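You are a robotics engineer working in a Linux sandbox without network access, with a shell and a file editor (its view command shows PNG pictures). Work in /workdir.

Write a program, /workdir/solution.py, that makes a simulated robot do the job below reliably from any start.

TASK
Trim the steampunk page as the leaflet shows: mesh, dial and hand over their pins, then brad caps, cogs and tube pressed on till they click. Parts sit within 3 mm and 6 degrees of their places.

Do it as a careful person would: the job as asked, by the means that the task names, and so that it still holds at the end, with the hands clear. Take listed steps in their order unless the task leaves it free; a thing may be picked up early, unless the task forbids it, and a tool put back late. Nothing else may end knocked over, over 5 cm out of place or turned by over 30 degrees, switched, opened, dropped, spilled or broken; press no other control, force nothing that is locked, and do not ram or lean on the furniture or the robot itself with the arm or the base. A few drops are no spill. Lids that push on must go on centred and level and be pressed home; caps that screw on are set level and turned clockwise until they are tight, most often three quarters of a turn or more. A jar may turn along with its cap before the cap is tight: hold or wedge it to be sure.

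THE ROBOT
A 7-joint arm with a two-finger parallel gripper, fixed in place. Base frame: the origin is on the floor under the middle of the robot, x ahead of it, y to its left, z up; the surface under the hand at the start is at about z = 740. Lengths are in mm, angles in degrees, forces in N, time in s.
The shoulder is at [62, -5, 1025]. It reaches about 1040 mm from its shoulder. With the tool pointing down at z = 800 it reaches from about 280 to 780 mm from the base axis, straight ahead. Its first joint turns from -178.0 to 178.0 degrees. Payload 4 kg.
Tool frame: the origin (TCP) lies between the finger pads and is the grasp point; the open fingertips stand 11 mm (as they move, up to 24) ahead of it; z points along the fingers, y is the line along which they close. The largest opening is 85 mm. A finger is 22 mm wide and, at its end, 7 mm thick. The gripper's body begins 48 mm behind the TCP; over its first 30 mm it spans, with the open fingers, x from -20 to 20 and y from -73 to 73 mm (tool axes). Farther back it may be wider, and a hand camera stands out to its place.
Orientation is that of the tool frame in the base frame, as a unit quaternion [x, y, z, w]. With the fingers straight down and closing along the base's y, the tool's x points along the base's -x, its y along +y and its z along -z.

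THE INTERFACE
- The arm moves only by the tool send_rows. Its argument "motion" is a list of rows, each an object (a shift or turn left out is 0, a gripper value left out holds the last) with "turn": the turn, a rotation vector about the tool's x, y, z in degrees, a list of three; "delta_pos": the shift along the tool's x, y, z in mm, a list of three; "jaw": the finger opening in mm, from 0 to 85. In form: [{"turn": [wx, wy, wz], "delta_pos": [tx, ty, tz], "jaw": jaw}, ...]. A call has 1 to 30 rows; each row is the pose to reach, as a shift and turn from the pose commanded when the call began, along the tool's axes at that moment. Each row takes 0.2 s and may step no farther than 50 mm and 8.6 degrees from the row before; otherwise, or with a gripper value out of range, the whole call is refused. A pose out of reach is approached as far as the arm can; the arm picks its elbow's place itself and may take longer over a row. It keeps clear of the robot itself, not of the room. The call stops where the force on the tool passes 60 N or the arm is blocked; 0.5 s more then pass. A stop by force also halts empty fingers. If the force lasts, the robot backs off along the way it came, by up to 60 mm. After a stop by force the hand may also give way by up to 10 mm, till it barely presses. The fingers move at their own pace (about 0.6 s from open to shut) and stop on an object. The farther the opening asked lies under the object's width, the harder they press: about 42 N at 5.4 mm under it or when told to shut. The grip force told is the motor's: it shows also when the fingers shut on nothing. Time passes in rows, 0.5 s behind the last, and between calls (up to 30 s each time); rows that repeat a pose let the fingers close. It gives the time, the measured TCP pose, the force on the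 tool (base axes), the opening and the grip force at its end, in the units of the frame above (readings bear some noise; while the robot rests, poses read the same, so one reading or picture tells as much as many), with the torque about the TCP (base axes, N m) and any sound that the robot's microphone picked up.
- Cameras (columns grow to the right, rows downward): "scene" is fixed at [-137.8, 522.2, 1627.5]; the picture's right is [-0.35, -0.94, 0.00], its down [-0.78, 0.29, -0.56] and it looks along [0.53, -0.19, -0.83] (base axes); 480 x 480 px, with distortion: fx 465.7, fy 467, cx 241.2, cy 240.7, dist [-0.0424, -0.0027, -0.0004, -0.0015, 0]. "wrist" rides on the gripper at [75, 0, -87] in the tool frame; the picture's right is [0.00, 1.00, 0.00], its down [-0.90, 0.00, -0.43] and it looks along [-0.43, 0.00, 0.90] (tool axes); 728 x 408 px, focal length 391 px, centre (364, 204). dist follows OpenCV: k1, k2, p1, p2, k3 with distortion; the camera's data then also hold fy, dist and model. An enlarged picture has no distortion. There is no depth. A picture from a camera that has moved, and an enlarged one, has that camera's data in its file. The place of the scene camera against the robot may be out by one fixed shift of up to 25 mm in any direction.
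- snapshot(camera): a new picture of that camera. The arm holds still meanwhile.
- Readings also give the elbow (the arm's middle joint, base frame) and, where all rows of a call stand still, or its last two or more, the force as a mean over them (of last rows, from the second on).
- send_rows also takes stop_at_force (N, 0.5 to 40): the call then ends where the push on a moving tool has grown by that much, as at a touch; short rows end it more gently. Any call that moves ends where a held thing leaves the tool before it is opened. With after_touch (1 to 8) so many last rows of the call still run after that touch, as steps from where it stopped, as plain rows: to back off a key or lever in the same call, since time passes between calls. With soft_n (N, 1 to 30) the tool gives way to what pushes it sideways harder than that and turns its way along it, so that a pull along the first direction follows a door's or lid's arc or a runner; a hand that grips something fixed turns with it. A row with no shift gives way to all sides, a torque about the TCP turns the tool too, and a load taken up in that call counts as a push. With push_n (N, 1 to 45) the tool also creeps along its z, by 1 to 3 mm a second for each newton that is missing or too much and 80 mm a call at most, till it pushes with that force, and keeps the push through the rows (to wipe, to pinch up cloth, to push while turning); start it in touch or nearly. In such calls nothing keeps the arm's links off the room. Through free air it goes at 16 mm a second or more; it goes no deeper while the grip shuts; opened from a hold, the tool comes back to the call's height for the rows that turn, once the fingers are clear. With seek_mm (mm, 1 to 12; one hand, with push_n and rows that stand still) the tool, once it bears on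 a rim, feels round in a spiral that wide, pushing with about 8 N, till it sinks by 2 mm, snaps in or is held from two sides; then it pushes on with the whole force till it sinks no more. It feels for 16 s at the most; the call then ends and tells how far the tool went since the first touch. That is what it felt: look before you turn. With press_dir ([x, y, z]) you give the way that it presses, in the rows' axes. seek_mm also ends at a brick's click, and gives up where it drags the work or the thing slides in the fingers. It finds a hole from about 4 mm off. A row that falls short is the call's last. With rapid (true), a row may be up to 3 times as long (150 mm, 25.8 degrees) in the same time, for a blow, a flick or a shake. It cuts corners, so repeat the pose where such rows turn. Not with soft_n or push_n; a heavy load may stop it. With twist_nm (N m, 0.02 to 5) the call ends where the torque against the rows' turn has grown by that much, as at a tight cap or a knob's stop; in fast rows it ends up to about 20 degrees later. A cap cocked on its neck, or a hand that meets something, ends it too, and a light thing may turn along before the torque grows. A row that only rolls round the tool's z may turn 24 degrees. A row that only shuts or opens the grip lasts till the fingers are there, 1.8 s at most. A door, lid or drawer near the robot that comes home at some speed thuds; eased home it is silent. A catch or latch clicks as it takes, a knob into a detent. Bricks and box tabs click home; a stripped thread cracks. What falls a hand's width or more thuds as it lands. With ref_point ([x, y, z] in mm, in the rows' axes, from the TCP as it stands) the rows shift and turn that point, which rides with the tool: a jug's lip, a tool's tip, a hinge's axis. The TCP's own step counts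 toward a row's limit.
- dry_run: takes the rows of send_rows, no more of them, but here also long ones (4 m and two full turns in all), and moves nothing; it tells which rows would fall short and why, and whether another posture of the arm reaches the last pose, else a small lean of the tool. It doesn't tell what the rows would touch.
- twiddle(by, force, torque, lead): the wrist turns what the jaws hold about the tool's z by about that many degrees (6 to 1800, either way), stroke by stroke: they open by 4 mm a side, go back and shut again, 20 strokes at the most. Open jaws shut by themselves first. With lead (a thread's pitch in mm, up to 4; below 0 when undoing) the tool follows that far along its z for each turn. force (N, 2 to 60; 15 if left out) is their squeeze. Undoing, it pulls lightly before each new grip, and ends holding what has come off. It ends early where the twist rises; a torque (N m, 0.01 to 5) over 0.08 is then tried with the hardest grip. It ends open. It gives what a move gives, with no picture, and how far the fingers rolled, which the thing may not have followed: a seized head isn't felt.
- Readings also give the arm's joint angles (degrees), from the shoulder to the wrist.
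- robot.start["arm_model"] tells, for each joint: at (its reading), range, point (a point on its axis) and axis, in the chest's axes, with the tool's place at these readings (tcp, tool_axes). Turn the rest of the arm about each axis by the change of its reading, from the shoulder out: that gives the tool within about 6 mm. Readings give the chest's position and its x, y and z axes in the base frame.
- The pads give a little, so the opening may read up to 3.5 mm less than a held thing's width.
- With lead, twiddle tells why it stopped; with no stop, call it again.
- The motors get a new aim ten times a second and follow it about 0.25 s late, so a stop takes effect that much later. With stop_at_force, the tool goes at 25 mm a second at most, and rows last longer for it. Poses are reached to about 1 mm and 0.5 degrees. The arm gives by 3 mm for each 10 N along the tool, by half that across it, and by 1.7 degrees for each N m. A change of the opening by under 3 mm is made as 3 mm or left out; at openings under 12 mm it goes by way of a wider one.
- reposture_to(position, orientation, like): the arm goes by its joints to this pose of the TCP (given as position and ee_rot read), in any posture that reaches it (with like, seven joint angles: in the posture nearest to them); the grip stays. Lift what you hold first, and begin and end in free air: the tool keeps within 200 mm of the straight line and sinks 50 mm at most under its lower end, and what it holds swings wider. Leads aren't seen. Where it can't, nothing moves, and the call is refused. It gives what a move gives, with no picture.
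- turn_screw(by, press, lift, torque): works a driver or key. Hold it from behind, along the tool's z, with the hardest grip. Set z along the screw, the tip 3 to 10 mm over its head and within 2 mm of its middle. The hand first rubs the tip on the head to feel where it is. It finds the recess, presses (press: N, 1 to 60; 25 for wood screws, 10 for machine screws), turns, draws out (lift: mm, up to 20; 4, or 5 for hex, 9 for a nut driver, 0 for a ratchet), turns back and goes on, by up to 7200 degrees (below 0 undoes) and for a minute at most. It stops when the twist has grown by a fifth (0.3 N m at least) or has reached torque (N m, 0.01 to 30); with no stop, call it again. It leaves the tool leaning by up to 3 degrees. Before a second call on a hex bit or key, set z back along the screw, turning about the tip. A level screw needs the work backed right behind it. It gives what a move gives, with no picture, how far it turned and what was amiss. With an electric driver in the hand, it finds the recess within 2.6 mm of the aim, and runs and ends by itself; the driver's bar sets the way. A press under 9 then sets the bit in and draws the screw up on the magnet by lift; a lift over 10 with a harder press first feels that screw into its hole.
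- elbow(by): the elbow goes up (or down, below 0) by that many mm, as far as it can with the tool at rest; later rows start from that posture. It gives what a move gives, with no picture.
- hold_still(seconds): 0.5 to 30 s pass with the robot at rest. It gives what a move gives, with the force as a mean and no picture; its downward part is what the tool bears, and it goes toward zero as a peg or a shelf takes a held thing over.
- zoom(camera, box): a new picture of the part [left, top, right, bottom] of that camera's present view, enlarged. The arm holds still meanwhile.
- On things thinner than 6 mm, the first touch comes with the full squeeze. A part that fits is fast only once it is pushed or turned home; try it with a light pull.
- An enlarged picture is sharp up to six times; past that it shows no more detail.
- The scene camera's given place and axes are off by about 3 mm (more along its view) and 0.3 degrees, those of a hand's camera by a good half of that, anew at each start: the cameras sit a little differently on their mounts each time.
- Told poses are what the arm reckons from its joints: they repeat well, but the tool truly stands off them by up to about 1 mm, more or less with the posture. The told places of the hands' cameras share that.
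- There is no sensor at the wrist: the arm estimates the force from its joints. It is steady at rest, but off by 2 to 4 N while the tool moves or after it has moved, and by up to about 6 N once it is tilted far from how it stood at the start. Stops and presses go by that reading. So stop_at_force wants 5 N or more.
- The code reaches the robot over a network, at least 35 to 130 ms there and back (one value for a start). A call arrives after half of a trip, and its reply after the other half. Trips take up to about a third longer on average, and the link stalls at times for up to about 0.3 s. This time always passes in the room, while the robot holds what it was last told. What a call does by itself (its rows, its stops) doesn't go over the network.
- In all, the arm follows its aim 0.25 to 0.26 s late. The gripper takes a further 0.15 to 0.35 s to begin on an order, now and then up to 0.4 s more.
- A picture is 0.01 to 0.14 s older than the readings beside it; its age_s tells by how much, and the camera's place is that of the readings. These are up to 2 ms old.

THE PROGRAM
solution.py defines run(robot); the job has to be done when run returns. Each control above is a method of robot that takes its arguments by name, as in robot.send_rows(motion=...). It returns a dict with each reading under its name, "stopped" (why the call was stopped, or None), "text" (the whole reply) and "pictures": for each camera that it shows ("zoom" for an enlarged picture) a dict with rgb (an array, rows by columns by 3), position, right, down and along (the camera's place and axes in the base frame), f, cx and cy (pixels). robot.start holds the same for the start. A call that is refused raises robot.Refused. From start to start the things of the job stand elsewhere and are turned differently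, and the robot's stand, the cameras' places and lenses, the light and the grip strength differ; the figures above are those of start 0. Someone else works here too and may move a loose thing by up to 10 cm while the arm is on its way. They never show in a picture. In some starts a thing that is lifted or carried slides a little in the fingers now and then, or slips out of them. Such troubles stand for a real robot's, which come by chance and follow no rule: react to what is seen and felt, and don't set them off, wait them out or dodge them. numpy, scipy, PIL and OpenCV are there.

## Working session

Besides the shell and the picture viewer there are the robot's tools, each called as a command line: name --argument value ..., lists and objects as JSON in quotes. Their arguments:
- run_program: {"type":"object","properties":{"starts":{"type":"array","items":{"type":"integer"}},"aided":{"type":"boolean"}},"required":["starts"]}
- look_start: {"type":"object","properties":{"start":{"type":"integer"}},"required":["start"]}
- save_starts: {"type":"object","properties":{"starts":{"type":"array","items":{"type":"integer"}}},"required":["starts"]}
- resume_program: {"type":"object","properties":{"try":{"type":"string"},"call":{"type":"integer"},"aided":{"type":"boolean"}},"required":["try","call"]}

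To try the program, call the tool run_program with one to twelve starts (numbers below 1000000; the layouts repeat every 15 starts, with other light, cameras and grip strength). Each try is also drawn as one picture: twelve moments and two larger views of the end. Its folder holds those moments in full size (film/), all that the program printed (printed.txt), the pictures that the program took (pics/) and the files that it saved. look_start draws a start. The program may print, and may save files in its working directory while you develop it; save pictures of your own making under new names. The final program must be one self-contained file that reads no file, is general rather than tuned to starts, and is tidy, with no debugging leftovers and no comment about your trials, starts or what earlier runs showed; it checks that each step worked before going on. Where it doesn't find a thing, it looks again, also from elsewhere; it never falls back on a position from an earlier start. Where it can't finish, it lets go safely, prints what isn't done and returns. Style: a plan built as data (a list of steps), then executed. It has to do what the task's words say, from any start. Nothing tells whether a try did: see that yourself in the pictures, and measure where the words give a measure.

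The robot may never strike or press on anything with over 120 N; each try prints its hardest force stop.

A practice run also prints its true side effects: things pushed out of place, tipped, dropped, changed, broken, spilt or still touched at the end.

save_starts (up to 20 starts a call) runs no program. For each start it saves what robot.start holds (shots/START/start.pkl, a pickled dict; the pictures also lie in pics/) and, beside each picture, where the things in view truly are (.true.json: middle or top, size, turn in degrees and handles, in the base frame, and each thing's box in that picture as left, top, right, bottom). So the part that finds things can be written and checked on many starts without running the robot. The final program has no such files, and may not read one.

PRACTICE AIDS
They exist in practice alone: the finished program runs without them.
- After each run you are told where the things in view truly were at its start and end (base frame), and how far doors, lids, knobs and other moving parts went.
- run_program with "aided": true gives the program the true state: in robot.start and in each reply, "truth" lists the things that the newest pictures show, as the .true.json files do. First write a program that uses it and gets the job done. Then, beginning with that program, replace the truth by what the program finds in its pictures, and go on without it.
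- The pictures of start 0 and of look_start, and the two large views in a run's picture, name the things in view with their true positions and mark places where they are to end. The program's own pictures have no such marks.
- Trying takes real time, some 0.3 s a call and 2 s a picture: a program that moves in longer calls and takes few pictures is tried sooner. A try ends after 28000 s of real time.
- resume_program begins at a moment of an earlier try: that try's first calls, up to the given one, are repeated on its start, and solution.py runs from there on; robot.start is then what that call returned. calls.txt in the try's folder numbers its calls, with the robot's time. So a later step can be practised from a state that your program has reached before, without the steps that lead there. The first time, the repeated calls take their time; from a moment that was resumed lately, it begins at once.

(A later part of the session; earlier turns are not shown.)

```bash
cd /workdir && cat src/f_h_grip.py src/f_g_ground.py
```

```text
# ---------------------------------------------------------------- choosing a grip

STEEPEST = 62  # how far the hand may lean, in degrees


@dataclass
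class Grip:
    hold: np.ndarray  # the tool's pose in the part's frame
    width: float
    opening: float
    seat: np.ndarray


def holds(pinch):
    """Tool poses in the part's frame for this pinch, and how poor each hold is."""
    tip, centre = fingertip(pinch.width), pinch.contact.mean(0)
    across = np.array([[0, 1, 0], [1, 0, 0], [0, 0, -1.]])
    poses, costs = [], []
    sides, depths = (0, -3.5, 3.5, -7, 7, -10, 10, -11.3, 11.3), np.arange(-2, 9.1, 0.7)
    for pitch, side, depth in itertools.product(range(0, 360, 10), sides, depths):
        R = turn('x', pitch) @ across
        x, _, z = ((pinch.contact - centre) @ pinch.frames[0][:3, :3] @ R + (side, 0, -depth)).T
        covered = pinch.length * np.clip(np.minimum(11 - np.abs(x), -z) / 2.5, 0, 1).mean()
        if covered > 1.2:
            poses.append(pose(R, -R @ (side, 0, tip - depth)))
            costs.append(4 / covered + 0.03 * abs(side))
    anchors = np.array([pose(F[:3, :3], centre) for F in pinch.frames])
    return (anchors[:, None] @ np.array(poses)).reshape(-1, 4, 4), np.tile(costs, len(anchors))


def lean_cost(tools, weight):
    lean = slant(-tools[..., :3, 2])
    return np.where(lean < STEEPEST, weight * (lean / 30) ** 2, np.inf)


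def fouling_cost(kind, width, hold):
    """The cost of the fingers coming near those pieces of the part that they are not to touch."""
    x, y, z = np.moveaxis(np.float32(kind.points - hold[:, None, :3, 3]) @ np.float32(hold[:, :3, :3]), -1, 0)
    gap = np.where(np.abs(y) > width / 2 + 0.8, np.maximum(z - fingertip(width), np.abs(x) - 11.5), 9).min(1)
    return np.where(gap > 0.3, 0.4 * np.maximum(0, 1.3 - gap), np.inf)


def room_cost(ground, tools, width, opening, least):
    """The cost of the hand coming near anything at these poses and on its way in."""
    points = hand_points(width, opening)
    room = ground.clearance(tools, points)
    cost = np.where(room > least, np.where(least > 0, 0.4, 0.15) * np.maximum(0, 1.2 - room), np.inf)
    ok = np.isfinite(cost)
    for back in (5, 12):
        cost[ok] += np.where(ground.clearance(tools[ok] @ shift(z=-back), points) > 0, 0, np.inf)
    cost[ok] += 0.7 * (ground.clearance(tools[ok], points, 3) < np.minimum(room[ok], 0) - 0.5)
    cost[ok] += 2.0 * (ground.clearance(tools[ok], BODY, 8) < 6)
    return cost


def choose_grip(thing, seats, ground, kin, limit):
    """The easiest grip by which the thing can be taken where it lies and set down at one of the
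    seats, which are (pose, cost, drop allowed); None if none costs less than limit."""
    kind, best = thing.kind, None
    places, extra, drops = map(np.array, zip(*seats))
    downs, known = -places[:, 2, :3], {}

    def reach_cost(tool):
        key = tuple(np.round(np.r_[8 * tool[:3, :3].ravel(), tool[:3, 3] / 25]))
        if key not in known:
            q = kin.posture(tool)
            known[key] = np.inf if q is None or kin.solve(shift(z=55) @ tool, q) is None else 0.4 * kin.strain(q)
        return known[key]

    for pinch in kind.pinches:
        hold, cost = holds(pinch)
        tools = thing.T @ hold
        cost = np.where(kin.within(tools) & kin.within(shift(z=55) @ tools), cost + lean_cost(tools, 0.4), np.inf)
        for T in thing.tried:
            cost += 0.8 * (np.einsum('nij,ij->n', tools[:, :3, :3], T[:3, :3]) > 2.75)
        lean = np.degrees(np.arccos(np.clip(hold[:, :3, 2] @ downs.T, -1, 1)))
        at_seat = np.where(lean < STEEPEST, 0.7 * (lean / 30) ** 2, np.inf) + extra
        bound = cost + at_seat.min(1)
        order = np.argsort(bound)
        for batch in np.array_split(order, math.ceil(len(order) / 400)):
            if bound[batch[0]] >= limit:
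                break
            sofar = cost[batch] + fouling_cost(kind, pinch.width, hold[batch])
            batch, sofar = batch[sofar < limit], sofar[sofar < limit]
            openings = np.array([11, 6]) + pinch.width
            rooms = np.array([room_cost(ground, tools[batch], pinch.width, o, 0.3 - kind.scrape) + 0.6 * k
                              for k, o in enumerate(openings)])
            sofar = sofar + rooms.min(0)
            for k in np.argsort(sofar + at_seat[batch].min(1)):
                i = batch[k]
                if sofar[k] + at_seat[i].min() >= limit:
                    break
                spent = sofar[k] + reach_cost(tools[i])
                near = np.flatnonzero(spent + at_seat[i] < limit)
                room = room_cost(ground, places[near] @ hold[i], pinch.width, pinch.width + 6, -drops[near])
                totals = spent + at_seat[i, near] + room
                for j in np.argsort(totals)[:12]:
                    if totals[j] < limit:
                        total = totals[j] + reach_cost(places[near[j]] @ hold[i])
                        if total < limit:
                            best = Grip(hold[i], pinch.width, openings[rooms[:, k].argmin()], places[near[j]])
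                            limit = total - 0.08
    print('   grip cost %.2f' % limit, best and (slant(-(thing.T @ best.hold)[:3, 2]).round(), slant(-(best.seat @ best.hold)[:3, 2]).round(), best.opening, apply(inv(best.hold), kind.pinches[0].contact.mean(0)).round(1) - (0, 0, fingertip(best.width)), ground.clearance(thing.T @ best.hold, hand_points(best.width)).round(1), ground.clearance(best.seat @ best.hold, hand_points(best.width)).round(1)))  #DEV
    return best


# ---------------------------------------------------------------- the table

TABLE_TOP = 740.0  # in the base frame
TABLE, BOARD = -13.0, -4.0  # these and all further heights are in the page's frame
CRUISE = 42.0
PINS = [(40, 62, 24), (40, 98, 12), (-50, 71, 10.2), (-50, -1, 10.2),
        (50, -70, 10.2), (16.4, -36.4, 10.2), (44.7, -16.6, 10.2)]
FIXTURES = ([(box(620, 290), BOARD), (box(187, 251), 0)]
            + [(box(9, 184, (x, 0)), 4) for x in (-98.5, 98.5)] + [(box(124, 9, (0, y)), 4) for y in (-130.5, 130.5)]
            + [(circle(2, (x, y)), z) for x, y, z in PINS] + [(box(6, 21, (x, -88)), 11.5) for x in (-65, -27)]
            + [(box(7, 4, (x, y)), 2) for x in (-277, -239) for y in (71, 90)]
            + [(circle(2, at), 2) for at in ((167, 61), (252, 81))]
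            + [(box(36, 6, (-165, y)), 4) for y in (43, 87)])


class Ground:
    """How high everything on the table stands, on a 1 mm grid of the page's frame."""
    LOW = np.array([-750, -500])

    def __init__(self, page, leaflet, things=()):
        self.frame = inv(page)
        self.z = np.full((1200, 1500), TABLE, np.float32)
        for outline, z in FIXTURES:
            self.add(outline, z)
        for thing in things:
            for outlines, z0, z1 in thing.kind.shape.slabs:
                p = apply(self.frame @ thing.T, np.vstack([at_height(outlines[0], z) for z in (z0, z1)]))
                self.add(p[:, :2], p[:, 2].max())
        left, right = np.array(leaflet, float)
        back = unit(right - left)[::-1] * (-1, 1)
        for depth in range(0, 130, 2):
            behind = np.array([end + d * back for end in (left, right) for d in (depth, 200)])
            self.add(behind, TABLE + 2.1 * (depth + 2))
        self.grown = {0: self.z}

    def add(self, outline, z):
        hull = cv2.convexHull(np.round(outline - self.LOW).astype(np.int32))
        x, y, w, h = cv2.boundingRect(hull)
        patch = self.z[max(y, 0):y + h, max(x, 0):x + w]
        if patch.size:
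            np.maximum(patch, cv2.fillConvexPoly(patch.copy(), hull - (max(x, 0), max(y, 0)), float(z)), out=patch)

    def clearance(self, T, points, margin=1):
        """How far the points stay above everything at the pose or poses T, with all things taken
        to be wider by margin (mm)."""
        if margin not in self.grown:
            disc = cv2.getStructuringElement(cv2.MORPH_ELLIPSE, (2 * abs(margin) + 1,) * 2)
            self.grown[margin] = (cv2.dilate if margin > 0 else cv2.erode)(self.z, disc)
        F = np.float32(self.frame @ T)
        x, y, z = np.moveaxis(F[..., :3, :3] @ np.float32(points.T) + F[..., :3, 3:], -2, 0)
        i, j = (np.clip(v - low + 0.5, 0, n - 1).astype(int) for v, low, n in zip((x, y), self.LOW, self.z.shape[::-1]))
        return (z - self.grown[margin][j, i]).min(-1)

    def misfit(self, kind, T):
        """How far a part at the pose T would float or be sunk in."""
        return max(0, self.clearance(T, kind.points, 2), -self.clearance(T, kind.points, -2))


def spot_page(view):
    """Poses of what may be the page, a pale oblong in a rim of wood, in a view; best first."""
    cell, grid = 5, np.arange(-900, 901, 5)
    uv = view.project(np.stack(np.meshgrid(grid, grid, TABLE_TOP - TABLE), -1)[:, :, 0])
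    rgb, seen = view.sample(uv) + 5, view.shows(uv)
    blue = np.log(rgb[..., 2] / rgb[..., 0])
    pale = np.float32(np.clip((blue - np.percentile(blue[seen], 25)) / 0.25 - 0.4, 0, 1) * seen)
    scores = []
    for yaw in range(0, 180, 4):
        outlines = [np.round(spin(box(*size), yaw) / cell + 45).astype(np.int32)
                    for size in ((177, 241), (200, 264), (270, 310))]
        masks = [cv2.fillPoly(np.zeros((91, 91), np.float32), part, 1) for part in (outlines[:1], outlines[1:])]
        scores.append(sum(cv2.filter2D(layer, -1, m / m.sum()) for layer, m in zip((pale, seen - pale), masks)))
    best, found = np.max(scores, 0), []
    while best.max() > 1.1 and len(found) < 3:
        j, i = np.unravel_index(best.argmax(), best.shape)
        found.append(pose(turn('z', 4 * np.argmax([s[j, i] for s in scores])), (grid[i], grid[j], TABLE_TOP - TABLE)))
        cv2.circle(best, (int(i), int(j)), 30, 0, -1)
    return found


def locate_page(shape, view):
    """How well a hand camera view shows the page, and its pose."""
    found = [(0, None)]
    for guess in spot_page(view)[:1]:
        attitudes = [guess[:3, :3] @ turn('z', half + a) for half in (0, 180) for a in np.arange(-9, 10, 1.5)]
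        for _, T in search(shape, [view], guess[:3, 3], attitudes, 24, 2.0)[:3]:
            T = fit(shape, [view], T, 6, spread=(20, 20, 10, 0.1, 0.1, 5))
            found.append((agreement(shape, [view], T), T))
    return max(found, key=lambda f: f[0])


def best_twin(kind, views, T):
    return max((T @ S for S in kind.twins), key=lambda U: merit(kind.shape, views, U))


def locate_held(kind, view, T):
    """The agreement and pose of a part that was at T in the fingers and may have slid in them."""
    shape, tool = kind.shape, view.tool
    step = min(8, math.degrees(1.9 / shape.radius))
    turns = [np.arange(-(most // step), most // step + 1) * step for most in (32, 20 * (kind.period > 0))]
    attitudes = [Rot.from_rotvec(pitch * tool[:3, 1], degrees=True).as_matrix() @ T[:3, :3] @ turn('z', yaw)
                 for pitch, yaw in itertools.product(*turns)]
    found = [(0.07, fit(shape, [view], T, 1.6, spread=(1, 1, 0.5, 1, 1, 2)))]
    for _, U in search(shape, [view], apply(T, shape.middle), attitudes, 14, 0.7)[:4]:
        found.append((0, fit(shape, [view], U, 1.6, spread=(2, 2, 2, 3, 3, 3))))
    _, T = max(found, key=lambda f: f[0] + merit(shape, [view], f[1]))
    if kind.name == 'mesh':
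        T = fit(shape, [view], best_twin(kind, [view], T), 1.0, spread=(1, 1, 0.5, 1, 1, 2))
    return agreement(shape, [view], T), T


def locate(kind, views, centre, ground):
    """The merit and pose of a part of this kind that lies near the centre, from close views."""
    shape, found = kind.shape, []
    ways = [(0, kind.rest, 0), (0.03, kind.rest, kind.lean)]
    for doubt, rest, lean in ways + [way for R in kind.tumbled for way in ((0.06, R, 0), (0.08, R, 25))]:
        for score, T in search(shape, views, centre, kind.attitudes(rest, lean), 10, 0.7)[:3]:
            T = fit(shape, views, best_twin(kind, views, fit(shape, views, T, 1.6)), 1.0)
            options = [T]
            level = pose(kind.upright(T[:3, :3]), T[:3, 3])
            if not kind.lies and norm(offset(level, T)[3:]) < math.degrees(0.9 / shape.radius):
                level = shift(z=-ground.clearance(level, kind.points, -2)) @ level
                options.append(fit(shape, views, level, 1.6, spread=(3, 3, 0.02, 0.02, 0.02, 10)))
            for T, bonus in zip(options, (0, 0.06)):
                found.append((merit(shape, views, T) + bonus - doubt - 0.06 * min(4, max(0, ground.misfit(kind, T) - 1)), T))
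    score, T = max(found, key=lambda f: f[0])
    return score, T if kind.period else T @ pose(turn('z', bearing(T[2, :2]) + 90))


def locate_seated(kind, views, seat):
    """The agreement and pose of a part that should be at about its seat."""
    shape = kind.shape
    spotted = search(shape, views, apply(seat, shape.middle), kind.attitudes(kind.rest, 0), 4, 0.7)
    starts = [seat, shift(z=2) @ seat] + [T for _, T in spotted[:2]]
    found = [fit(shape, views, best_twin(kind, views, fit(shape, views, T, 2.5)), 1.0) for T in starts]
    T = max(found, key=lambda T: merit(shape, views, T))
    return agreement(shape, views, T), kind.nearest(T, seat)


class Survey:
    """Several views joined to one picture of the table from above, 1 mm to the pixel."""
    LOW, HIGH = np.array([-600, -207]), np.array([600, 330])

    def __init__(self, views, page):
        self.views, self.page = views, page
        x, y = np.meshgrid(*(np.arange(a, b) for a, b in zip(self.LOW, self.HIGH)))
        self.x, self.y = x, y
        grid = apply(page, np.stack([x, y, np.full(x.shape, BOARD)], -1))
        self.maps = {name: np.zeros(x.shape, np.float32) for name in ('busy', 'red', 'teal', 'grey', 'dark')}
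        self.inside, self.source = np.zeros(x.shape, np.float32), np.zeros(x.shape, int)
        self.tone = np.zeros(x.shape + (3,), np.float32)
        for k, view in enumerate(views):
            uv = view.project(grid)
            rgb, inside = view.sample(uv), cv2.distanceTransform(view.shows(uv).astype(np.uint8), cv2.DIST_L2, 3)
            tone = np.log(rgb / view.wood + 0.08)
            gx, gy = np.gradient(tone, axis=(0, 1))
            xx, yy, xy = (cv2.GaussianBlur(f.sum(-1), (0, 0), 3) for f in (gx * gx, gy * gy, gx * gy))
            better = inside > np.maximum(self.inside, 3)
            busy = (xx + yy) / 2 - np.hypot((xx - yy) / 2, xy) > 7e-4
            for name, layer in self.maps.items():
                layer[better] = (busy if name == 'busy' else view.tint(rgb, name))[better]
            self.inside[better], self.source[better], self.tone[better] = inside[better], k, tone[better]

    def compare(self, before):
        """Leaves in the maps only what has come onto the page since that survey."""
        page = (np.abs(self.x) < 108) & (np.abs(self.y) < 140) & (self.inside > 0) & (before.inside > 0)
        tone = self.tone - np.median((self.tone - before.tone)[page], 0)
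        changed = np.maximum(tone - cv2.dilate(before.tone, None), cv2.erode(before.tone, None) - tone).max(-1) > 0.1
        changed = cv2.morphologyEx(np.float32(changed & page), cv2.MORPH_CLOSE, np.ones((7, 7)))
        self.maps = {name: changed.copy() for name in self.maps}

    def blank(self, outline):
        hull = cv2.convexHull(np.round(outline - self.LOW).astype(np.int32))
        for layer in self.maps.values():
            cv2.fillConvexPoly(layer, hull, 0)

    def explain(self, thing):
        """Takes a thing that is known out of the maps."""
        i = np.clip(np.round(apply(inv(self.page), thing.middle)[:2] - self.LOW).astype(int), 0, self.HIGH - self.LOW - 1)
        view = self.views[self.source[i[1], i[0]]]
        seen = view.cast(view.project(apply(thing.T, thing.kind.points)), self.page[2, 3] + BOARD)
        self.blank(apply(inv(self.page), seen)[:, :2])

    def leaflet(self):
        """The two ends of the leaflet's foot; the leaflet is taken out of the maps."""
        pale = (self.maps['grey'] > 0.3) & (self.maps['teal'] < 0.3) & (self.y > 140)
        labels, _ = ndimage.label(pale)
        spans = [(s[1].stop - s[1].start, k + 1) for k, s in enumerate(ndimage.find_objects(labels))]
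        mask = np.isin(labels, [k for span, k in spans if span > 70])
        columns = np.flatnonzero(mask.any(0))
        if not len(columns):
            return [(-330, 240), (330, 240)]
        foot = np.c_[columns, mask[:, columns].argmax(0)] + self.LOW
        lines = [(np.abs(d - at) < 2, angle, at) for angle in np.arange(-35, 35, 0.5)
                 for d in [foot @ polar(1, angle + 90)] for at in np.percentile(d, (3, 15, 30))]
        on, angle, at = max(lines, key=lambda line: line[0].sum())
        along = foot[on] @ polar(1, angle)
        unseen = max(0, 420 - np.ptp(along))
        ends = along.min() - 8 - unseen * (angle < 4), along.max() + 8 + unseen * (angle > -4)
        left, right, left_back, right_back = (polar(s, angle) + polar(at + d, angle + 90) for d in (-1, 300) for s in ends)
        self.blank(np.array([left, right, left_back, right_back]))
        return [left, right]

    def seek(self, kind, ground, sure=0.9):
        """What may be parts of this kind, each with its score; best first."""
        name, radius, full = kind.sign
        disc = cv2.getStructuringElement(cv2.MORPH_ELLIPSE, (2 * radius + 1,) * 2).astype(np.float32)
        share = cv2.filter2D(self.maps[name], -1, disc / disc.sum())
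        if name == 'grey':
            share *= cv2.blur(self.maps['busy'], (13, 13)) > 0.5
        share = cv2.GaussianBlur(share, (0, 0), radius / 5)
        flat = [R for rest in [kind.rest, *kind.tumbled] for R in kind.attitudes(rest, 0, 2.4)]
        found = []
        while share.max() > sure * full and len(found) < 200:
            j, i = np.unravel_index(share.argmax(), share.shape)
            cv2.circle(share, (int(i), int(j)), 11, 0, -1)
            spot = apply(self.page, (*(self.LOW + (i, j)), BOARD))
            view = self.views[self.source[j, i]]
            floor = spot[2] - ground.clearance(shift(*spot), skin((-6, -6, 0), (6, 6, 0), 6), -2)
            centre = view.cast(view.project(spot), floor + (kind.rest @ kind.shape.middle)[2] + 7 * kind.lies)
            found.append(search(kind.shape, [view], centre, flat, 10, 1.0)[0] + (view,))
        found.sort(key=lambda f: -f[0])
        tilted = kind.attitudes(kind.rest, kind.lean, 3.0)
        for k, (score, T, view) in enumerate(found[:6]):
            if score < 0.45:
                other, U = search(kind.shape, [view], apply(T, kind.shape.middle), tilted, 8, 1.0)[0]
                if other - 0.03 > score:
                    found[k] = other - 0.03, U, view
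        apart = []
        for score, T, view in sorted(found, key=lambda f: -f[0]):
            thing = Thing(kind, T)
            if all(norm(thing.middle - other.middle) > 1.3 * kind.shape.radius for _, other in apart):
                apart.append((score, thing))
        return apart
```

```bash
cd /workdir && cat src/g_job.py src/e_arm.py
```

```text
# ---------------------------------------------------------------- looking about

class Bench:
    """What is known of the table, and the ways to move over it and look at it."""

    def __init__(self, robot):
        self.robot, self.arm = robot, Arm(robot)
        self.kin, self.kinds, self.artwork = self.arm.kin, make_kinds(), page_shape()
        self.page, self.leaflet = None, [(-330, 165), (330, 165)]
        self.things, self.held, self.load = [], None, np.zeros((0, 3))
        self.glances, self.duds = [], []

    def ground(self, without=None):
        return Ground(self.page, self.leaflet, [t for t in self.things if t is not without and t is not self.held])

    def above(self, T):
        """The pose straight over T at which the fingers and their load pass over everything."""
        points = np.vstack([hand_points(min(self.arm.width, 20), self.arm.width), self.load])
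        return shift(z=max(0, self.page[2, 3] + CRUISE - apply(T, points)[:, 2].min())) @ T

    def rise(self):
        raised = self.above(self.arm.aim)
        if self.arm.misses(raised, 4):
            self.arm.line(raised, 15)

    def route(self, goal, q, width):
        """Poses through free air to the goal; the tool turns the way that leads to the joints q."""
        arm, ground, points = self.arm, self.ground(), np.vstack([hand_points(width), self.load])
        start, end = arm.aim[:3, 3], goal[:3, 3]

        def attitude(s):
            return self.kin.forward(arm.q + s * (q - arm.q))[0][:3, :3]

        turns = Rot.from_matrix([attitude(s) for s in np.linspace(0, 1, 13)])
        sweep = np.degrees((turns[:-1].inv() * turns[1:]).magnitude()).max() * 12
        room = min(10, ground.clearance(np.array([arm.T, goal]), points, 5).min() - 1)
        for detour in (0, 20, 40, 80, 140):
            bulge = detour * unit(apply(self.page, (0, -60, 200)) - (start + end) / 2)
            n = math.ceil(max(1, sweep / 6.5, (norm(end - start) + 3.2 * detour) / 42))
            path = [pose(attitude(s), start + s * (end - start) + bulge * math.sin(math.pi * s)) for s in np.arange(1, n) / n]
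            if ground.clearance(np.array(path + [goal]), points, 5).min() > room:
                break
        return path + [goal] * 2

    def travel(self, goal, jaw=None):
        """Takes the hand through free air to the goal."""
        arm, q = self.arm, self.kin.posture(goal)
        if q is None:
            raise Trouble('out of reach')
        self.rise()
        self.mind_load()
        for _ in range(4):
            stopped = arm.follow(self.route(goal, q, max(arm.width, jaw or 0)), jaw)
            if stopped or arm.misses(goal, 2): print('      travel', offset(goal, arm.T).round(1), np.degrees(arm.q - q).round(), stopped)  #DEV
            self.mind_load()
            if "near the robot's body" not in str(stopped):  # after that halt the arm takes another posture
                break
        if not stopped and arm.misses(goal, 3):
            arm.line(shift(z=70) @ arm.aim)
            arm.reposture(shift(z=70) @ goal, q)
            arm.line(goal, 20)
            print('      reposture', offset(goal, arm.T).round(1), np.degrees(arm.q - q).round())  #DEV
        elif abs(arm.q[2]) > math.radians(35):
            print('      elbow', np.degrees(arm.q).round(), arm.reply['elbow'], end=' ')  #DEV
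            arm.note(self.robot.elbow(by=150), goal)
            print(offset(goal, arm.T).round(1), np.degrees(arm.q).round(), arm.reply['elbow'])  #DEV
        self.mind_load()
        if arm.misses(goal, 3):
            raise Trouble('the hand did not get there')

    def mind_load(self):
        if self.held and not self.arm.gripping():
            self.things.remove(self.held)
            self.held, self.load = None, np.zeros((0, 3))
            raise Trouble('it slipped out of the fingers')

    def stances(self, point, distance, sides=(0,), yaws=None, tilt=0):
        """Tool poses of one orientation from which the hand camera sees the point, one for each
        of the angles off to its side."""
        ground, points = self.ground(), hand_points(85)
        outward, now, best = bearing(point), bearing(-self.arm.T[:3, 0]), None
        for lean in (0, 15, -15, 30):
            for yaw in outward + np.arange(60, 301, 30) if yaws is None else yaws:
                R = turn('z', outward) @ turn('y', -lean) @ down(yaw - outward, tilt)
                rays = [R @ self.arm.camera[:3, :3] @ unit(np.array([math.tan(math.radians(s)), -0.2, 1])) for s in sides]
                poses = [pose(R, point - distance * ray - R @ self.arm.camera[:3, 3]) for ray in rays]
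                postures = [self.kin.posture(T) for T in poses]
                if ground.clearance(np.array(poses), points, 8).min() > 8 and all(q is not None for q in postures):
                    cost = max(map(self.kin.strain, postures)) + abs(lean) / 15 + abs((yaw - now + 180) % 360 - 180) / 120
                    if best is None or cost < best[0]:
                        best = cost, poses
            if best is not None and best[0] < 1 + abs(lean) / 15:
                break
        if best is None:
            raise Trouble('no place to look from')
        return sorted(best[1], key=lambda T: norm(T[:3, 3] - self.arm.T[:3, 3]))

    def look(self, point, distance, field=None, **how):
        views = []
        for T in self.stances(point, distance, **how):
            self.travel(T, 85)
            views.append(self.arm.snap(point, field))
        return views

    def find_page(self):
        """Looks from high up where the scene camera suggests, then all round."""
        guesses = [T[:2, 3] for T in spot_page(View(self.robot.snapshot(camera='scene')['pictures']['scene']))]
        for at in guesses[:1] + [polar(r, a) for r in (540, 440) for a in (45, 20, 70, -5, -30, -55, 95, -80)]:
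            goal = pose(down(bearing(at)), (*(unit(at) * np.clip(norm(at) - 130, 330, 560)), TABLE_TOP + 340))
            q = self.kin.posture(goal)
            if q is not None:
                with contextlib.suppress(Trouble):
                    self.arm.reposture(goal, q)
                    score, T = locate_page(self.artwork, self.arm.snap())
                    if score > 0.35:
                        self.page = T
                        return self.calibrate()
        raise Trouble('the page was not found')

    def calibrate(self):
        """Finds the page's exact pose and how the hand camera sits on its mount."""
        views, back = [], bearing(self.page[:3, 3]) + 180
        for yaw, tilt, distance in ((-110, -25, 200), (-70, 25, 190), (0, -5, 220), (70, 25, 190), (110, -25, 200)):
            views += self.look(self.page[:3, 3], distance, yaws=[back + yaw, back + 0.7 * yaw], tilt=tilt)
        found, attitudes = [], [self.page[:3, :3] @ turn('z', a) for a in (-1, 0, 1)]
        for v in views:
            _, T = search(self.artwork, [v], self.page[:3, 3], attitudes, 20, 1.0)[0]
            T = fit(self.artwork, [v], T, 4, spread=(8, 8, 5, .5, .5, 2))
            if agreement(self.artwork, [v], T) > 0.55:
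                points, target, normal, weight = v.match(self.artwork, T, 2)
                found.append((v, *(a[weight > 0.3] for a in (points, target, normal))))

        def misses(x):
            """x holds the mount's correction, the page's, and how far the arm strayed for each view."""
            tilt = Rot.from_matrix((self.page @ nudge(x[6:12]))[:3, :3]).as_euler('xyz', degrees=True)[:2]
            out = [x[:6] / (2, 2, 3, .2, .2, .2), tilt / 0.05, x[12:] / 0.15]
            for (v, points, target, normal), stray in zip(found, x[12:].reshape(-1, 3)):
                uv = v.project(apply(self.page @ nudge(x[6:12]), points) + stray, v.told @ nudge(x[:6]))
                out.append(((uv - target) * normal).sum(1))
            return np.concatenate(out)

        x = least_squares(misses, np.zeros(12 + 3 * len(found)), loss='soft_l1').x
        if len(found) < 4 or np.abs(x[12:]).max() > 2:
            raise Trouble('the views of the page do not agree')
        self.arm.mount, self.page = nudge(x[:6]), self.page @ nudge(x[6:12])
        print('calibrated', x[:6].round(2), self.page[:3, 3].round(2), Rot.from_matrix(self.page[:3, :3]).as_euler('xyz', degrees=True).round(2), np.abs(x[12:]).max().round(2), [len(f[1]) for f in found])  #DEV

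    def glance(self):
        """The page from straight above, always seen from the same place."""
        return Survey(self.look(self.page[:3, 3], 350, 215, yaws=[bearing(self.page[:3, 0])], tilt=-20), self.page)

    def survey(self, wide=False):
        """Looks over the board, the table round it and the page, and lists the loose parts anew."""
        yaw, views = bearing(self.page[:3, 0]), []
        stations = [(x, 0) for x in range(-340, 341, 170)]
        if wide:
            stations = [(-340, 150), (-500, 150), (-500, -30)] + stations + [(500, -30), (500, 150), (340, 150)]
        for at in stations[::-1 if apply(inv(self.page), self.arm.T[:3, 3])[0] > 0 else 1]:
            with contextlib.suppress(Trouble):
                views += self.look(apply(self.page, (*at, 0)), 390, 255, yaws=[yaw, yaw + 180], tilt=-10)
        if not self.glances:
            bare = apply(self.page, [(x, y, BOARD) for x in np.r_[-300:-110:10, 120:310:10] for y in range(-140, 141, 10)])
            colours = [v.sample(v.project(bare))[v.shows(v.project(bare))] for v in views]
            self.arm.wood[:] = np.median(np.vstack(colours), 0)
        table, page = Survey(views, self.page), self.glance()
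        self.glances = self.glances or [page]
        page.compare(self.glances[0 if wide else -1])
        self.leaflet = table.leaflet()
        table.blank(box(191, 255))
        self.things = [t for t in self.things if t.placed]
        for thing in self.things if wide else []:
            page.explain(thing)
        ground, hunches = self.ground(), []
        for kind in self.kinds.values():
            found = table.seek(kind, ground) + page.seek(kind, ground, 0.4) if self.lacks(kind) else []
            found = [(score - 0.3 * sum(d.kind is kind and norm(d.middle - thing.middle) < 11 for d in self.duds), thing)
                     for score, thing in found]
            for score, thing in sorted(found, key=lambda f: -f[0]):
                if score < 0.3:
                    hunches.append((score, thing))
                elif self.admit(thing, [t for t in self.things if t.kind is kind]):
                    table.explain(thing)
                    page.explain(thing)
                    print('  seen', kind.name, '%.2f' % score, apply(inv(self.page), thing.middle).round())  #DEV
        for score, thing in sorted(hunches, key=lambda f: -f[0]):
            if self.admit(thing, [t for t in self.things if not t.placed or t.kind is thing.kind]): print('  hunch', thing.kind.name, '%.2f' % score, apply(inv(self.page), thing.middle).round())  #DEV
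            self.admit(thing, [t for t in self.things if not t.placed or t.kind is thing.kind])

    def lacks(self, kind):
        return sum(t.kind is kind for t in self.things) < kind.count

    def admit(self, thing, rivals):
        """Lists the thing if one of its kind is lacking and none of the rivals lies there."""
        radius = max(22, thing.kind.shape.radius)
        free = all(norm(thing.middle - t.middle) > 0.5 * max(radius, t.kind.shape.radius) for t in rivals)
        if free and self.lacks(thing.kind):
            self.things.append(thing)
        return thing in self.things

    def close_ups(self, point, field):
        """Yields two close views of the point from different sides, then two more from another quarter."""
        yield self.look(point, 180, field, sides=(-24, 24))
        now = bearing(-self.arm.T[:3, 0])
        with contextlib.suppress(Trouble):
            yield self.look(point, 180, field, sides=(-24, 24), yaws=now + np.arange(60, 301, 30))

    def inspect(self, thing):
        """Looks closely at a loose part; says whether it is there."""
        kind, centre, best = thing.kind, thing.middle, 0
        for views in self.close_ups(centre, kind.field):
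            score, T = locate(kind, views, centre, self.ground(thing))
            print('  close', kind.name, '%.2f' % score, apply(inv(self.page), apply(T, kind.shape.middle)).round(1), 'tilt %.0f' % slant(T[:3, 2]))  #DEV
            if score > max(best, 0.35):
                best, thing.T = score, T
            if not 0.1 < score < 0.55:
                break
        if not best:
            self.things.remove(thing)
            self.duds.append(thing)
        return best > 0

    def find(self, kind):
        """A loose part of this kind, seen from close by; one that lies on the page comes first."""
        for wide in (False, False, False, True, True, True):
            if wide or any(map(self.lacks, self.kinds.values())):
                self.survey(wide)
            loose = [t for t in self.things if t.kind is kind and not t.placed]
            for thing in sorted(loose, key=lambda t: not self.on_page(t))[:1]:
                if self.inspect(thing):
                    return thing
        raise Trouble('it was not found')

    def on_page(self, thing):
        return (np.abs(apply(inv(self.page), thing.middle)[:2]) < (108, 140)).all()


def fingertip(width):
    """How far the fingertips stand ahead of the TCP at this opening."""
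    return math.sqrt(57.5 ** 2 - (width / 2 - 5.5) ** 2) - 33.4


def finger_boxes(width, wider=0.0):
    """Pad, backing and link of both fingers as (low, high) corners in the tool frame."""
    y, z = width / 2, fingertip(width)
    right = [((-11, y, z - 38), (11, y + 7.5 + wider, z)), ((-9, y, z - 45), (9, y + 14 + wider, z - 9)),
             ((-18, y + 2, z - 62), (18, y + 34, z - 36))]
    return right + [((a[0], -b[1], a[2]), (b[0], -a[1], b[2])) for a, b in right]


BODY = np.vstack([skin(low, high, 20) for low, high in (
    ((-20, -73, -110), (20, 73, -48)), ((55, -16, -125), (105, 16, -80)), ((-62, -18, -130), (-30, 18, -85)),
    ((-48, -48, -300), (48, 48, -95)), ((40, -48, -175), (100, 48, -145)))])


def hand_points(width, opening=None):
    """Points on the hand, for fingers that move between the two openings."""
    boxes = finger_boxes(width, 0 if opening is None else (opening - width) / 2)
    points = np.vstack([skin(low, high, (3.7, 6, 18)[k % 3]) for k, (low, high) in enumerate(boxes)])
    keep = (points[:, 2] > fingertip(width) - 16) | (np.abs(points[:, 0]) > 17)
    return np.vstack([points[keep], BODY])


YIELD = 0.4  # mm that the arm gives for each newton
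SPLAY = 0.00055  # it gives outwards too: by this share for each mm of reach


class Arm:
    """The robot's controls in terms of poses in the base frame."""

    def __init__(self, robot):
        self.robot, self.kin = robot, Kinematics(robot.start)
        self.clicks = 0  # snaps heard, less pops
        self.note(robot.start)
        self.lens = View(robot.start['pictures']['wrist'])
        self.camera = inv(self.T) @ self.lens.told
        self.mount, self.wood = np.eye(4), self.lens.wood

    def note(self, reply, aim=None, settle=0.0):
        """Takes in a reply. Rows count from the commanded pose, so that is kept as aim."""
        self.reply = reply
        self.T = pose(Rot.from_quat(reply['ee_rot']).as_matrix(), reply['position'])
        self.q = np.radians(reply['joint angles'])
        self.width = reply['gripper_width']
        if aim is None or reply['stopped'] or self.misses(aim, 2.5):
            self.aim = self.T
        else:
            self.aim = aim @ nudge(settle * offset(aim, self.T))
        heard = str(reply.get('heard', ''))
        self.clicks += heard.count('snap') + heard.count('click') - heard.count('pop')
        if reply['stopped'] or heard: print('      !', (reply['stopped'] or '')[:60], heard, reply['contact_force'])  #DEV
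        return reply['stopped']

    def follow(self, path, jaw=None, **options):
        """Goes through the poses. Returns why it stopped, or None."""
        for first in range(0, len(path), 30):
            steps = [offset(self.aim, T) for T in path[first:first + 30]]
            rows = [dict(delta_pos=x[:3].tolist(), turn=x[3:].tolist()) for x in steps]
            if jaw is not None:
                rows = [dict(row, jaw=float(jaw)) for row in rows]
            last = path[first + len(rows) - 1]
            stopped = self.note(self.robot.send_rows(motion=rows, **options), last, 0.25 * (norm(steps[-1]) > 10))
            if stopped or self.misses(last, 15):
                return stopped
        return None

    def line(self, goal, step=40, jaw=None, **options):
        return self.follow(between(self.aim, goal, step) + [goal], jaw, **options)

    def creep(self, goals):
        """Goes to the goals in turn, slowly over the last stretch, and stops at a touch."""
        path = [T for A, B in zip([self.aim] + goals, goals) for T in between(A, B, 1 if B is goals[-1] else 4)]
        return self.follow(path, stop_at_force=7)

    def jaws(self, width):
        self.follow([self.aim] * 3, min(85, width))

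    def push(self, force, side=(0, 0, 0)):
        """Bears straight down with that force; side is a shift across it."""
        way = -unit(np.r_[SPLAY * self.T[:2, 3], 1])
        self.follow([shift(*side) @ self.aim] * 6, push_n=min(force, 45), press_dir=(way @ self.aim[:3, :3]).tolist())
        if force > 45:
            self.follow([shift(*way * (force - 45) * YIELD) @ self.aim] * 4)

    def gripping(self):
        return self.reply['grasp_force'] > 4 and self.width > 3

    def misses(self, goal, mm):
        x = offset(self.T, goal)
        return max(norm(x[:3]), norm(x[3:])) > mm

    def reposture(self, goal, q):
        try:
            self.note(self.robot.reposture_to(position=goal[:3, 3].tolist(), like=np.degrees(q).tolist(),
                                              orientation=Rot.from_matrix(goal[:3, :3]).as_quat().tolist()), goal)
        except self.robot.Refused as refusal:
            raise Trouble('the arm cannot get there') from refusal

    def snap(self, point=None, field=None):
        """A hand camera picture; with field, enlarged to that many mm of height round the point."""
        if field is None:
            pic = self.robot.snapshot(camera='wrist')['pictures']['wrist']
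        else:
            self.lens.T = self.T @ self.camera @ self.mount
            half = self.lens.size / 2 * np.clip(field * self.lens.scale(point) / self.lens.size[1], 1 / 6, 1)
            middle = np.clip(self.lens.project(point), half, self.lens.size - half)
            pic = self.robot.zoom(camera='wrist', box=np.r_[middle - half, middle + half].tolist())['pictures']['zoom']
        view = View(pic, self.mount, self.wood)
        view.tool, view.gap = self.T, self.width
        for low, high in finger_boxes(self.width):
            view.hide(apply(self.T, skin(np.subtract(low, 1), np.add(high, 1), 100)))
        return view
```

```bash
cd /workdir && cat src/c_models.py src/a_geo.py; cat dev/x3.py dev/x4.py dev/mkres.py dev/hooks.py
```

```text
# ---------------------------------------------------------------- the kit

def page_shape():
    s = Shape(1.5).line(box(187, 251), 0, -1)
    s.radius = 125
    for centre, angle, nx, ny in (((-53.5, 97.45), -4, 6, 4), ((-8.5, -19.5), 7, 5, 4), ((-18.5, -100.5), -3, 7, 4)):
        s.line(spin(box(9 * nx + 1.6, 9 * ny + 1.6), angle, centre), 0, 1)
        for i in range(nx):
            for j in range(ny):
                s.line(spin(box(7.4, 7.4, (9 * i - 4.5 * (nx - 1), 9 * j - 4.5 * (ny - 1))), angle, centre), 0, -1)
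    for centre, teeth, tip, root in (((50, -70), 18, 26, 22.6), ((16.4, -36.4), 13, 19, 15.6), ((44.7, -16.6), 9, 13, 10.5)):
        s.line(gear(teeth, tip, root) + centre, 0, 1)
    for centre, teeth, tip, root in (((6.5, 107.5), 10, 14, 11.3), ((74.5, 20.5), 10, 13, 10.5),
                                     ((-71.5, -46.5), 12, 16, 12.8)):
        for side in (-1, 1):
            s.line(gear(teeth, tip + 0.3 * side, root + 0.3 * side, -0.26, 0.3 * side) + centre, 0, side)
    return s


def knob(s, foot, top):
    profile = [(6.8, foot), (6.8, top - 2.6), (4, top - .75), (0, top)]
    return s.lathe(profile, [(6.8, foot + .25), (6.9, top - 4.65), (6.65, top - 2.45)])


def cog_shape(teeth, tip, root, spokes=0, inner=0, outer=0, width=0):
    return knob(Shape(0.8).plate([gear(teeth, tip, root)] + windows(spokes, inner, outer, width), 0, 3), 3, 14).fill()


def cap_shape():
    return knob(Shape(0.6).line(circle(2.2), 0).line(circle(4), 11.25), 0, 12).fill().paint('grey', 8, 11, 4)


def hand_shape():
    arrow = np.array([(5, -2.2), (16, -1.25), (16, -3.65), (24.1, 0), (16, 3.65), (16, 1.25), (5, 2.2)])
    s = Shape(0.6).plate([arrow], 0, 2)
    return s.lathe([(6.2, 0), (6.2, 7.5), (5.7, 8)], [(6.2, 0), (6.2, 7.5), (2.55, 8)], 2.5).fill().paint('red', 0, 4)


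def dial_shape():
    s = Shape(1.0).lathe([(27.5, 0), (27.5, 7), (26.5, 7.7)], [(27.5, 0), (27.5, 7)], 2.5)
    s.line(circle(24.6), 7.7, -1).line(circle(2.5), 7.7, 1).line(circle(23.05), 7.7, 1).line(circle(22.65), 7.7, -1)
    for k in range(12):
        s.line(spin(box(8.45, 1.3, (18.6, 0)), 30 * k), 7.7, 1)
    return s.plate([circle(5.9, (0, 36)), circle(2.6, (0, 36))], 0, 4.5).plate([box(4, 4, (0, 28.8))], 0, 4.5).fill()


def mesh_shape():
    holes = [box(6.6, 6.6, (9 * i, 9 * j), 1.6) for i in range(-2, 3) for j in range(-4, 5)]
    s = Shape(2.0).plate([box(47.4, 83.5)] + holes, 0, 2.4).fill()
    border = [(x, y) for x in np.linspace(-20, 20, 12) for y in (-40.5, 40.5)]
    border += [(x, y) for x in (-22.5, 22.5) for y in range(-35, 36, 10)]
    s.colour, s.spots = 'tan', at_height(border, 2.4)
    return s


def tube_shape():
    half = [(6.5, 21.6), (6.8, 21.6), (6.8, 28.5), (6.3, 29)]
    s = Shape(0.8).lathe([(r, -z) for r, z in half[::-1]] + half, [(6.55, -28.75), (6.8, -21.6), (6.8, 21.6), (6.55, 28.75)])
    return s.fill().paint('teal', -21, 21)


def spins(step, stop=360):
    return [pose(turn('z', a)) for a in np.arange(0, stop - 1e-6, step)]


@dataclass
class Pinch:
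    """A way to take a part: the fingers close along x of each frame, on the points of contact."""
    width: float
    frames: list
    contact: np.ndarray
    length: float


def barrel(width, z0, z1):
    return Pinch(width, spins(10), np.c_[np.zeros((16, 2)), np.linspace(z0, z1, 16)], z1 - z0)


def faces(width, radius, z, length):
    disc = np.vstack([polar(r * radius, np.arange(0, 360, 30)) for r in (0.6, 0.9)])
    return Pinch(width, [pose(turn('y', 90)), pose(turn('y', -90))], at_height(disc, z), length)


@dataclass(eq=False)
class Kind:
    name: str
    shape: Shape
    count: int
    period: float  # the turn about z after which it looks the same; 0 if it is round
    lean: float  # how far it can tilt where it rests on an edge
    sign: tuple  # what gives it away in a survey: which map, over what radius, how full
    pinches: list
    twins: list = (np.eye(4),)  # poses in which it looks nearly the same
    tumbled: list = ()  # other ways in which it can lie
    topples: list = ((20, 0.5),)  # tilts at which it may be let go, and their costs
    lies: bool = False  # its z axis is level when it rests
    squeeze: float = 6.0  # how far under its width the fingers are told to close
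    scrape: float = 0.0  # how much deeper the fingertips may go, since it is so thin

    def __post_init__(self):
        self.same = spins(self.period or 10)
        if self.lies:
            self.same += [pose(turn('x', 180)) @ S for S in self.same]
        self.rest = turn('y', 90) if self.lies else np.eye(3)
        self.points = self.shape.marks[:, :3]
        self.field = max(60, 2.3 * self.shape.radius + 20)

    def attitudes(self, rest, lean, slack=1.9):
        """The ways it may lie like that, tilted by up to lean, so close together that its rim moves by slack."""
        step = min(15, math.degrees(slack / self.shape.radius))
        full = self.period if abs(rest[2, 2]) > 0.5 else 180 if self.lies else 360
        yaws = np.linspace(0, full, max(1, math.ceil(full / step)), endpoint=False)
        grid = np.arange(-(lean // (1.8 * step)), lean // (1.8 * step) + 1) * 1.8 * step
        tilts = [(a, b, 0) for a in grid for b in grid if math.hypot(a, b) <= lean + 1]
        return [R @ turn('z', yaw) @ rest for R in Rot.from_rotvec(tilts, degrees=True).as_matrix() for yaw in yaws]

    def nearest(self, T, like):
        """Of the poses in which it looks as at T, the one that is turned least from like."""
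        T = max((T @ S for S in self.same), key=lambda U: np.trace(U[:3, :3].T @ like[:3, :3]))
        return T if self.period else pose(swing(like[:3, 2], T[:3, 2]) @ like[:3, :3], T[:3, 3])

    def upright(self, R):
        """The nearest attitude in which it rests on a flat top."""
        axis = unit(R[:, 2] * (1, 1, 0)) if self.lies else np.array([0, 0, 1.])
        return swing(R[:, 2], axis) @ R


def make_kinds():
    side, over = turn('x', 90), turn('x', 180)
    edge = Pinch(50, spins(180), np.array([(0, y, z) for y in range(-40, 41, 2) for z in (-1.5, 0, 1.5)]), 16)
    steps = [shift(x, y) for x in (-9, 0, 9) for y in (-9, 0, 9)]
    return {k.name: k for k in (
        Kind('mesh', mesh_shape(), 1, 180, 24, ('busy', 26, 0.85), [edge], steps, squeeze=4.5, scrape=2.0),
        Kind('dial', dial_shape(), 1, 360, 24, ('busy', 26, 0.6), [barrel(55, 0.3, 7)], spins(30)),
        Kind('large cog', cog_shape(18, 27, 23.55, 6, 8, 19.65, 3.3), 1, 60, 30, ('busy', 26, 0.75),
             [barrel(13.6, 3, 11.3)], spins(20, 60)),
        Kind('middle cog', cog_shape(13, 20, 16.55, 5, 8, 13.6, 2.6), 1, 360, 42, ('busy', 19, 0.75),
             [barrel(13.6, 3, 11.3)], spins(360 / 13)),
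        Kind('tube', tube_shape(), 1, 0, 28, ('teal', 22, 0.2),
             [barrel(13, -20, 20), faces(58, 6.3, 0, 7)], lies=True),
        Kind('small cog', cog_shape(9, 14, 11.25).paint('dark', 0, 3), 1, 40, 55, ('dark', 11, 0.4),
             [barrel(13.6, 3, 11.3)]),
        Kind('hand', hand_shape(), 1, 360, 45, ('red', 12, 0.12), [barrel(12.4, 0.3, 7.5), faces(8, 6, 4, 12)],
             tumbled=[side @ turn('z', -9), side.T @ turn('z', 9), over],
             topples=[(20, 0.4), (35, 0.8), (46, 1.4), (90, 3), (115, 3.5)]),
        Kind('cap', cap_shape(), 3, 0, 45, ('grey', 6, 0.3), [barrel(13.6, 0.3, 9.3)],
             tumbled=[side, over], topples=[(20, 0.4), (33, 0.9), (90, 3), (115, 3.5)]))}


@dataclass(eq=False)
class Thing:
    kind: Kind
    T: np.ndarray
    placed: bool = False
    clicked: bool = False
    tried: tuple = ()  # tool poses from which taking it failed

    @property
    def middle(self):
        return apply(self.T, self.kind.shape.middle)


"""Trims the steampunk page: finds page and parts by their edges, then fits the parts one by one.

Poses are 4 x 4 matrices in mm. The page's frame has its origin in the middle of its printed face,
x to the right, y towards its top and z up. A part's frame has its origin at the foot of its bore.
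"""
import contextlib
import itertools
import math
from dataclasses import dataclass

import cv2
import numpy as np
from numpy.linalg import inv, norm
from scipy import ndimage
from scipy.optimize import least_squares
from scipy.spatial.transform import Rotation as Rot


class Trouble(Exception):
    """A step did not work."""


# ---------------------------------------------------------------- geometry

def pose(R=np.eye(3), t=(0, 0, 0)):
    T = np.eye(4)
    T[:3, :3], T[:3, 3] = R, t
    return T


def turn(axis, degrees):
    return Rot.from_euler(axis, degrees, degrees=True).as_matrix()


def shift(x=0, y=0, z=0):
    return pose(t=(x, y, z))


def nudge(x):
    """The pose for a shift (mm) and a rotation vector (degrees)."""
    return pose(Rot.from_rotvec(x[3:6], degrees=True).as_matrix(), x[:3])


def offset(A, B):
    """Shift and rotation vector from pose A to pose B, in A's axes."""
    D = inv(A) @ B
    return np.r_[D[:3, 3], Rot.from_matrix(D[:3, :3]).as_rotvec(degrees=True)]


def between(A, B, step):
    """Poses on the straight way from A to B, at most step mm and 7 degrees apart."""
    x = offset(A, B)
    n = max(1, math.ceil(norm(x[:3]) / step), math.ceil(norm(x[3:]) / 7))
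    return [A @ nudge(x * k / n) for k in range(1, n + 1)]


def apply(T, points):
    return np.asarray(points, float) @ T[:3, :3].T + T[:3, 3]


def unit(v):
    return v / (norm(v, axis=-1, keepdims=True) + 1e-12)


def bearing(v):
    return math.degrees(math.atan2(v[1], v[0]))


def slant(v):
    """The angle between unit vectors and straight up."""
    return np.degrees(np.arccos(np.clip(v[..., 2], -1, 1)))


def swing(a, b):
    """The least rotation that takes the unit vector a to b."""
    axis = np.cross(a, b)
    return Rot.from_rotvec(unit(axis) * math.atan2(norm(axis), a @ b)).as_matrix()


def down(yaw, tilt=0):
    """Fingers down, the hand camera looking towards yaw; tilt leans the fingers that way."""
    return turn('z', yaw) @ turn('y', -tilt) @ np.diag([-1., 1., -1.])


def polar(radius, degrees):
    a = np.radians(degrees)
    return np.stack([radius * np.cos(a), radius * np.sin(a)], -1)


def circle(radius, centre=(0, 0)):
    return polar(radius, np.arange(0, 360, 5.0)) + centre


def box(width, depth, centre=(0, 0), corner=0.0):
    out = []
    for k, sign in enumerate([(1, 1), (-1, 1), (-1, -1), (1, -1)]):
        arc = polar(corner, 90 * k + np.linspace(0, 90, 5 if corner else 1))
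        out.append(arc + np.array(sign) * (width / 2 - corner, depth / 2 - corner))
    return np.vstack(out) + centre


def at_height(outline, z):
    return np.c_[outline, np.full(len(outline), z)]


def spin(outline, degrees, centre=(0, 0)):
    return outline @ turn('z', degrees)[:2, :2].T + centre


def gear(teeth, tip, root, phase=0.26, wider=0.0):
    at = (np.arange(teeth)[:, None] + phase + np.array([-.26, -.12, .12, .26, .5])) * 360 / teeth
    at += np.degrees(wider / tip) * np.array([-1, -1, 1, 1, 0])
    return polar(np.array([root, tip, tip, root, root]), at).reshape(-1, 2)


def windows(spokes, inner, outer, width):
    out = []
    for k in range(spokes):
        arcs = []
        for r in (outer, inner):
            gap = np.degrees(np.arcsin(width / 2 / r))
            arcs.append(polar(r, k * 360 / spokes + np.linspace(gap, 360 / spokes - gap, 9)))
        out.append(np.vstack([arcs[0], arcs[1][::-1]]))
    return out


def skin(low, high, step):
    """Points on the faces of a box."""
    axes = [np.linspace(a, b, math.ceil((b - a) / step) + 1) for a, b in zip(low, high)]
    grid = np.stack(np.meshgrid(*axes), -1).reshape(-1, 3)
    return grid[(np.isclose(grid, low) | np.isclose(grid, high)).any(1)]


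_put_on, _follow, _dropped = Fitter.put_on, Arm.follow, set()
def put_on(self, place, grip):
    rng = np.random.default_rng(int(abs(self.page[0, 3] * 1000)) + len(_log))
    if place not in _dropped:
        _dropped.add(place); self.arm.drop = rng.uniform(0.05, 0.9)
    return _put_on(self, place, grip)
def follow(self, path, jaw=None, **o):
    if getattr(self, 'drop', None) and len(path) > 3 and norm(path[-1][:2, 3] - self.aim[:2, 3]) > 15:
        path = path[:30]; k = max(0, int(self.drop * (len(path) - 2)) - 2); self.drop = None
        rows = [dict(delta_pos=x[:3].tolist(), turn=x[3:].tolist()) for x in (offset(self.aim, T) for T in path)]
        for r in rows[k:]: r['jaw'] = self.width + 4
        print('DROP row', k, 'of', len(rows))
        return self.note(self.robot.send_rows(motion=rows), path[-1])
    return _follow(self, path, jaw, **o)
Fitter.put_on, Arm.follow = put_on, follow
def run(robot):
    f = resumed(robot); arm = f.arm; kind = f.kinds['mesh']
    t = true(robot, 'patch'); thing = Thing(kind, pose(turn('z', t['yaw']), np.add(t['centre'], (0, 0, -1)))); f.things = [thing]
    floor = f.page[2, 3] + BOARD
    def show(s): print('  ', s, 'tip %.1f' % (arm.T[2, 3] - fingertip(arm.width) - floor), arm.width, arm.reply['grasp_force'], arm.reply['contact_force'][2], true(robot, 'patch')['centre'][2], true(robot, 'patch')['tilt'], end=' |')
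    for k, (w, depth) in enumerate([(w, d) for d in (-1.5, -0.4) for w in (50.5, 50, 49.5, 49, 48.5, 48, 47.5)]):
        f.inspect(thing); _log.pop()
        print(w, depth, end=' ')
        def at(w, d): return pose(down(bearing(thing.T[:3, 1])), (*thing.T[:2, 3], floor + fingertip(w) + d))
        f.travel(f.above(at(50, 10)), 55)
        arm.line(at(55, 6), 5)
        arm.line(at(55, depth), 1)
        arm.follow([at(50, depth)] * 4, w); show('shut')
        arm.line(at(50, 10), 1); show('up')
        if true(robot, 'patch')['centre'][2] > 753:
            arm.jaws(45.5); show('firm')
            arm.line(at(50, 1), 3)
        arm.jaws(58); arm.line(shift(z=30) @ arm.aim, 10); print()
import pickle,sys,re
run=sys.argv[1]
st,log=pickle.load(open(f'/workdir/runs/{run}/tape.pkl','rb'))
first={k:st[k] for k in ('arm_model','chest axes','chest position','ee_rot','position')}
line=[l for l in open(f'/workdir/runs/{run}/log.txt') if l.startswith('calibrated')][0]
m,p,e=[[float(x) for x in g.split()] for g in re.findall(r'\[([^\]]*)\]',line)[:3]]
open('/workdir/dev/res.py','w').write(f'''FIRST = {first!r}
def resumed(robot):
    robot.start["pictures"] = robot.snapshot(camera="wrist")["pictures"]
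    robot.start.setdefault('arm_model', FIRST['arm_model'])
    f = Fitter(robot); f.kin = f.arm.kin = Kinematics(FIRST)
    f.arm.mount, f.page = nudge(np.array({m})), pose(Rot.from_euler('xyz', {e}, degrees=True).as_matrix(), {p})
    return f
def true(robot, name):
    return [t for t in robot.last_truth if name in t['name']][0]
''')


import pickle, time, traceback
np.set_printoptions(suppress=True, precision=2, linewidth=200)
class Tape:
    def __init__(s, robot):
        s.robot, s.start, s.Refused, s.log = robot, robot.start, robot.Refused, []
        s.truth = {}
        s.see(robot.start)
    def see(s, r):
        if r.get('truth'): s.last_truth = r['truth']
    def __getattr__(s, name):
        def call(**kw):
            try:
                r = getattr(s.robot, name)(**kw)
            except s.Refused as e:
                s.log.append((name, kw, 'refused: %s' % e)); print('REFUSED', name, e); raise
            s.log.append((name, kw, r)); s.see(r)
            return r
        return call
    def save(s):
        def pack(r):
            if isinstance(r, dict) and r.get('pictures'):
                r = dict(r, pictures={k: dict(p, rgb=cv2.imencode('.png', p['rgb'])[1]) for k, p in r['pictures'].items()})
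            return r
        pickle.dump((pack(s.start), [(n, k, pack(r)) for n, k, r in s.log]), open('tape.pkl', 'wb'))
import builtins
_log = []
import re
def print(*a, end='\n'):
    _log.append(re.sub(r' +', ' ', re.sub(r'np.(float|int)\d\d|array', '', ' '.join(map(str, a)))) + end)
    open('log.txt', 'w').write(''.join(_log))
```

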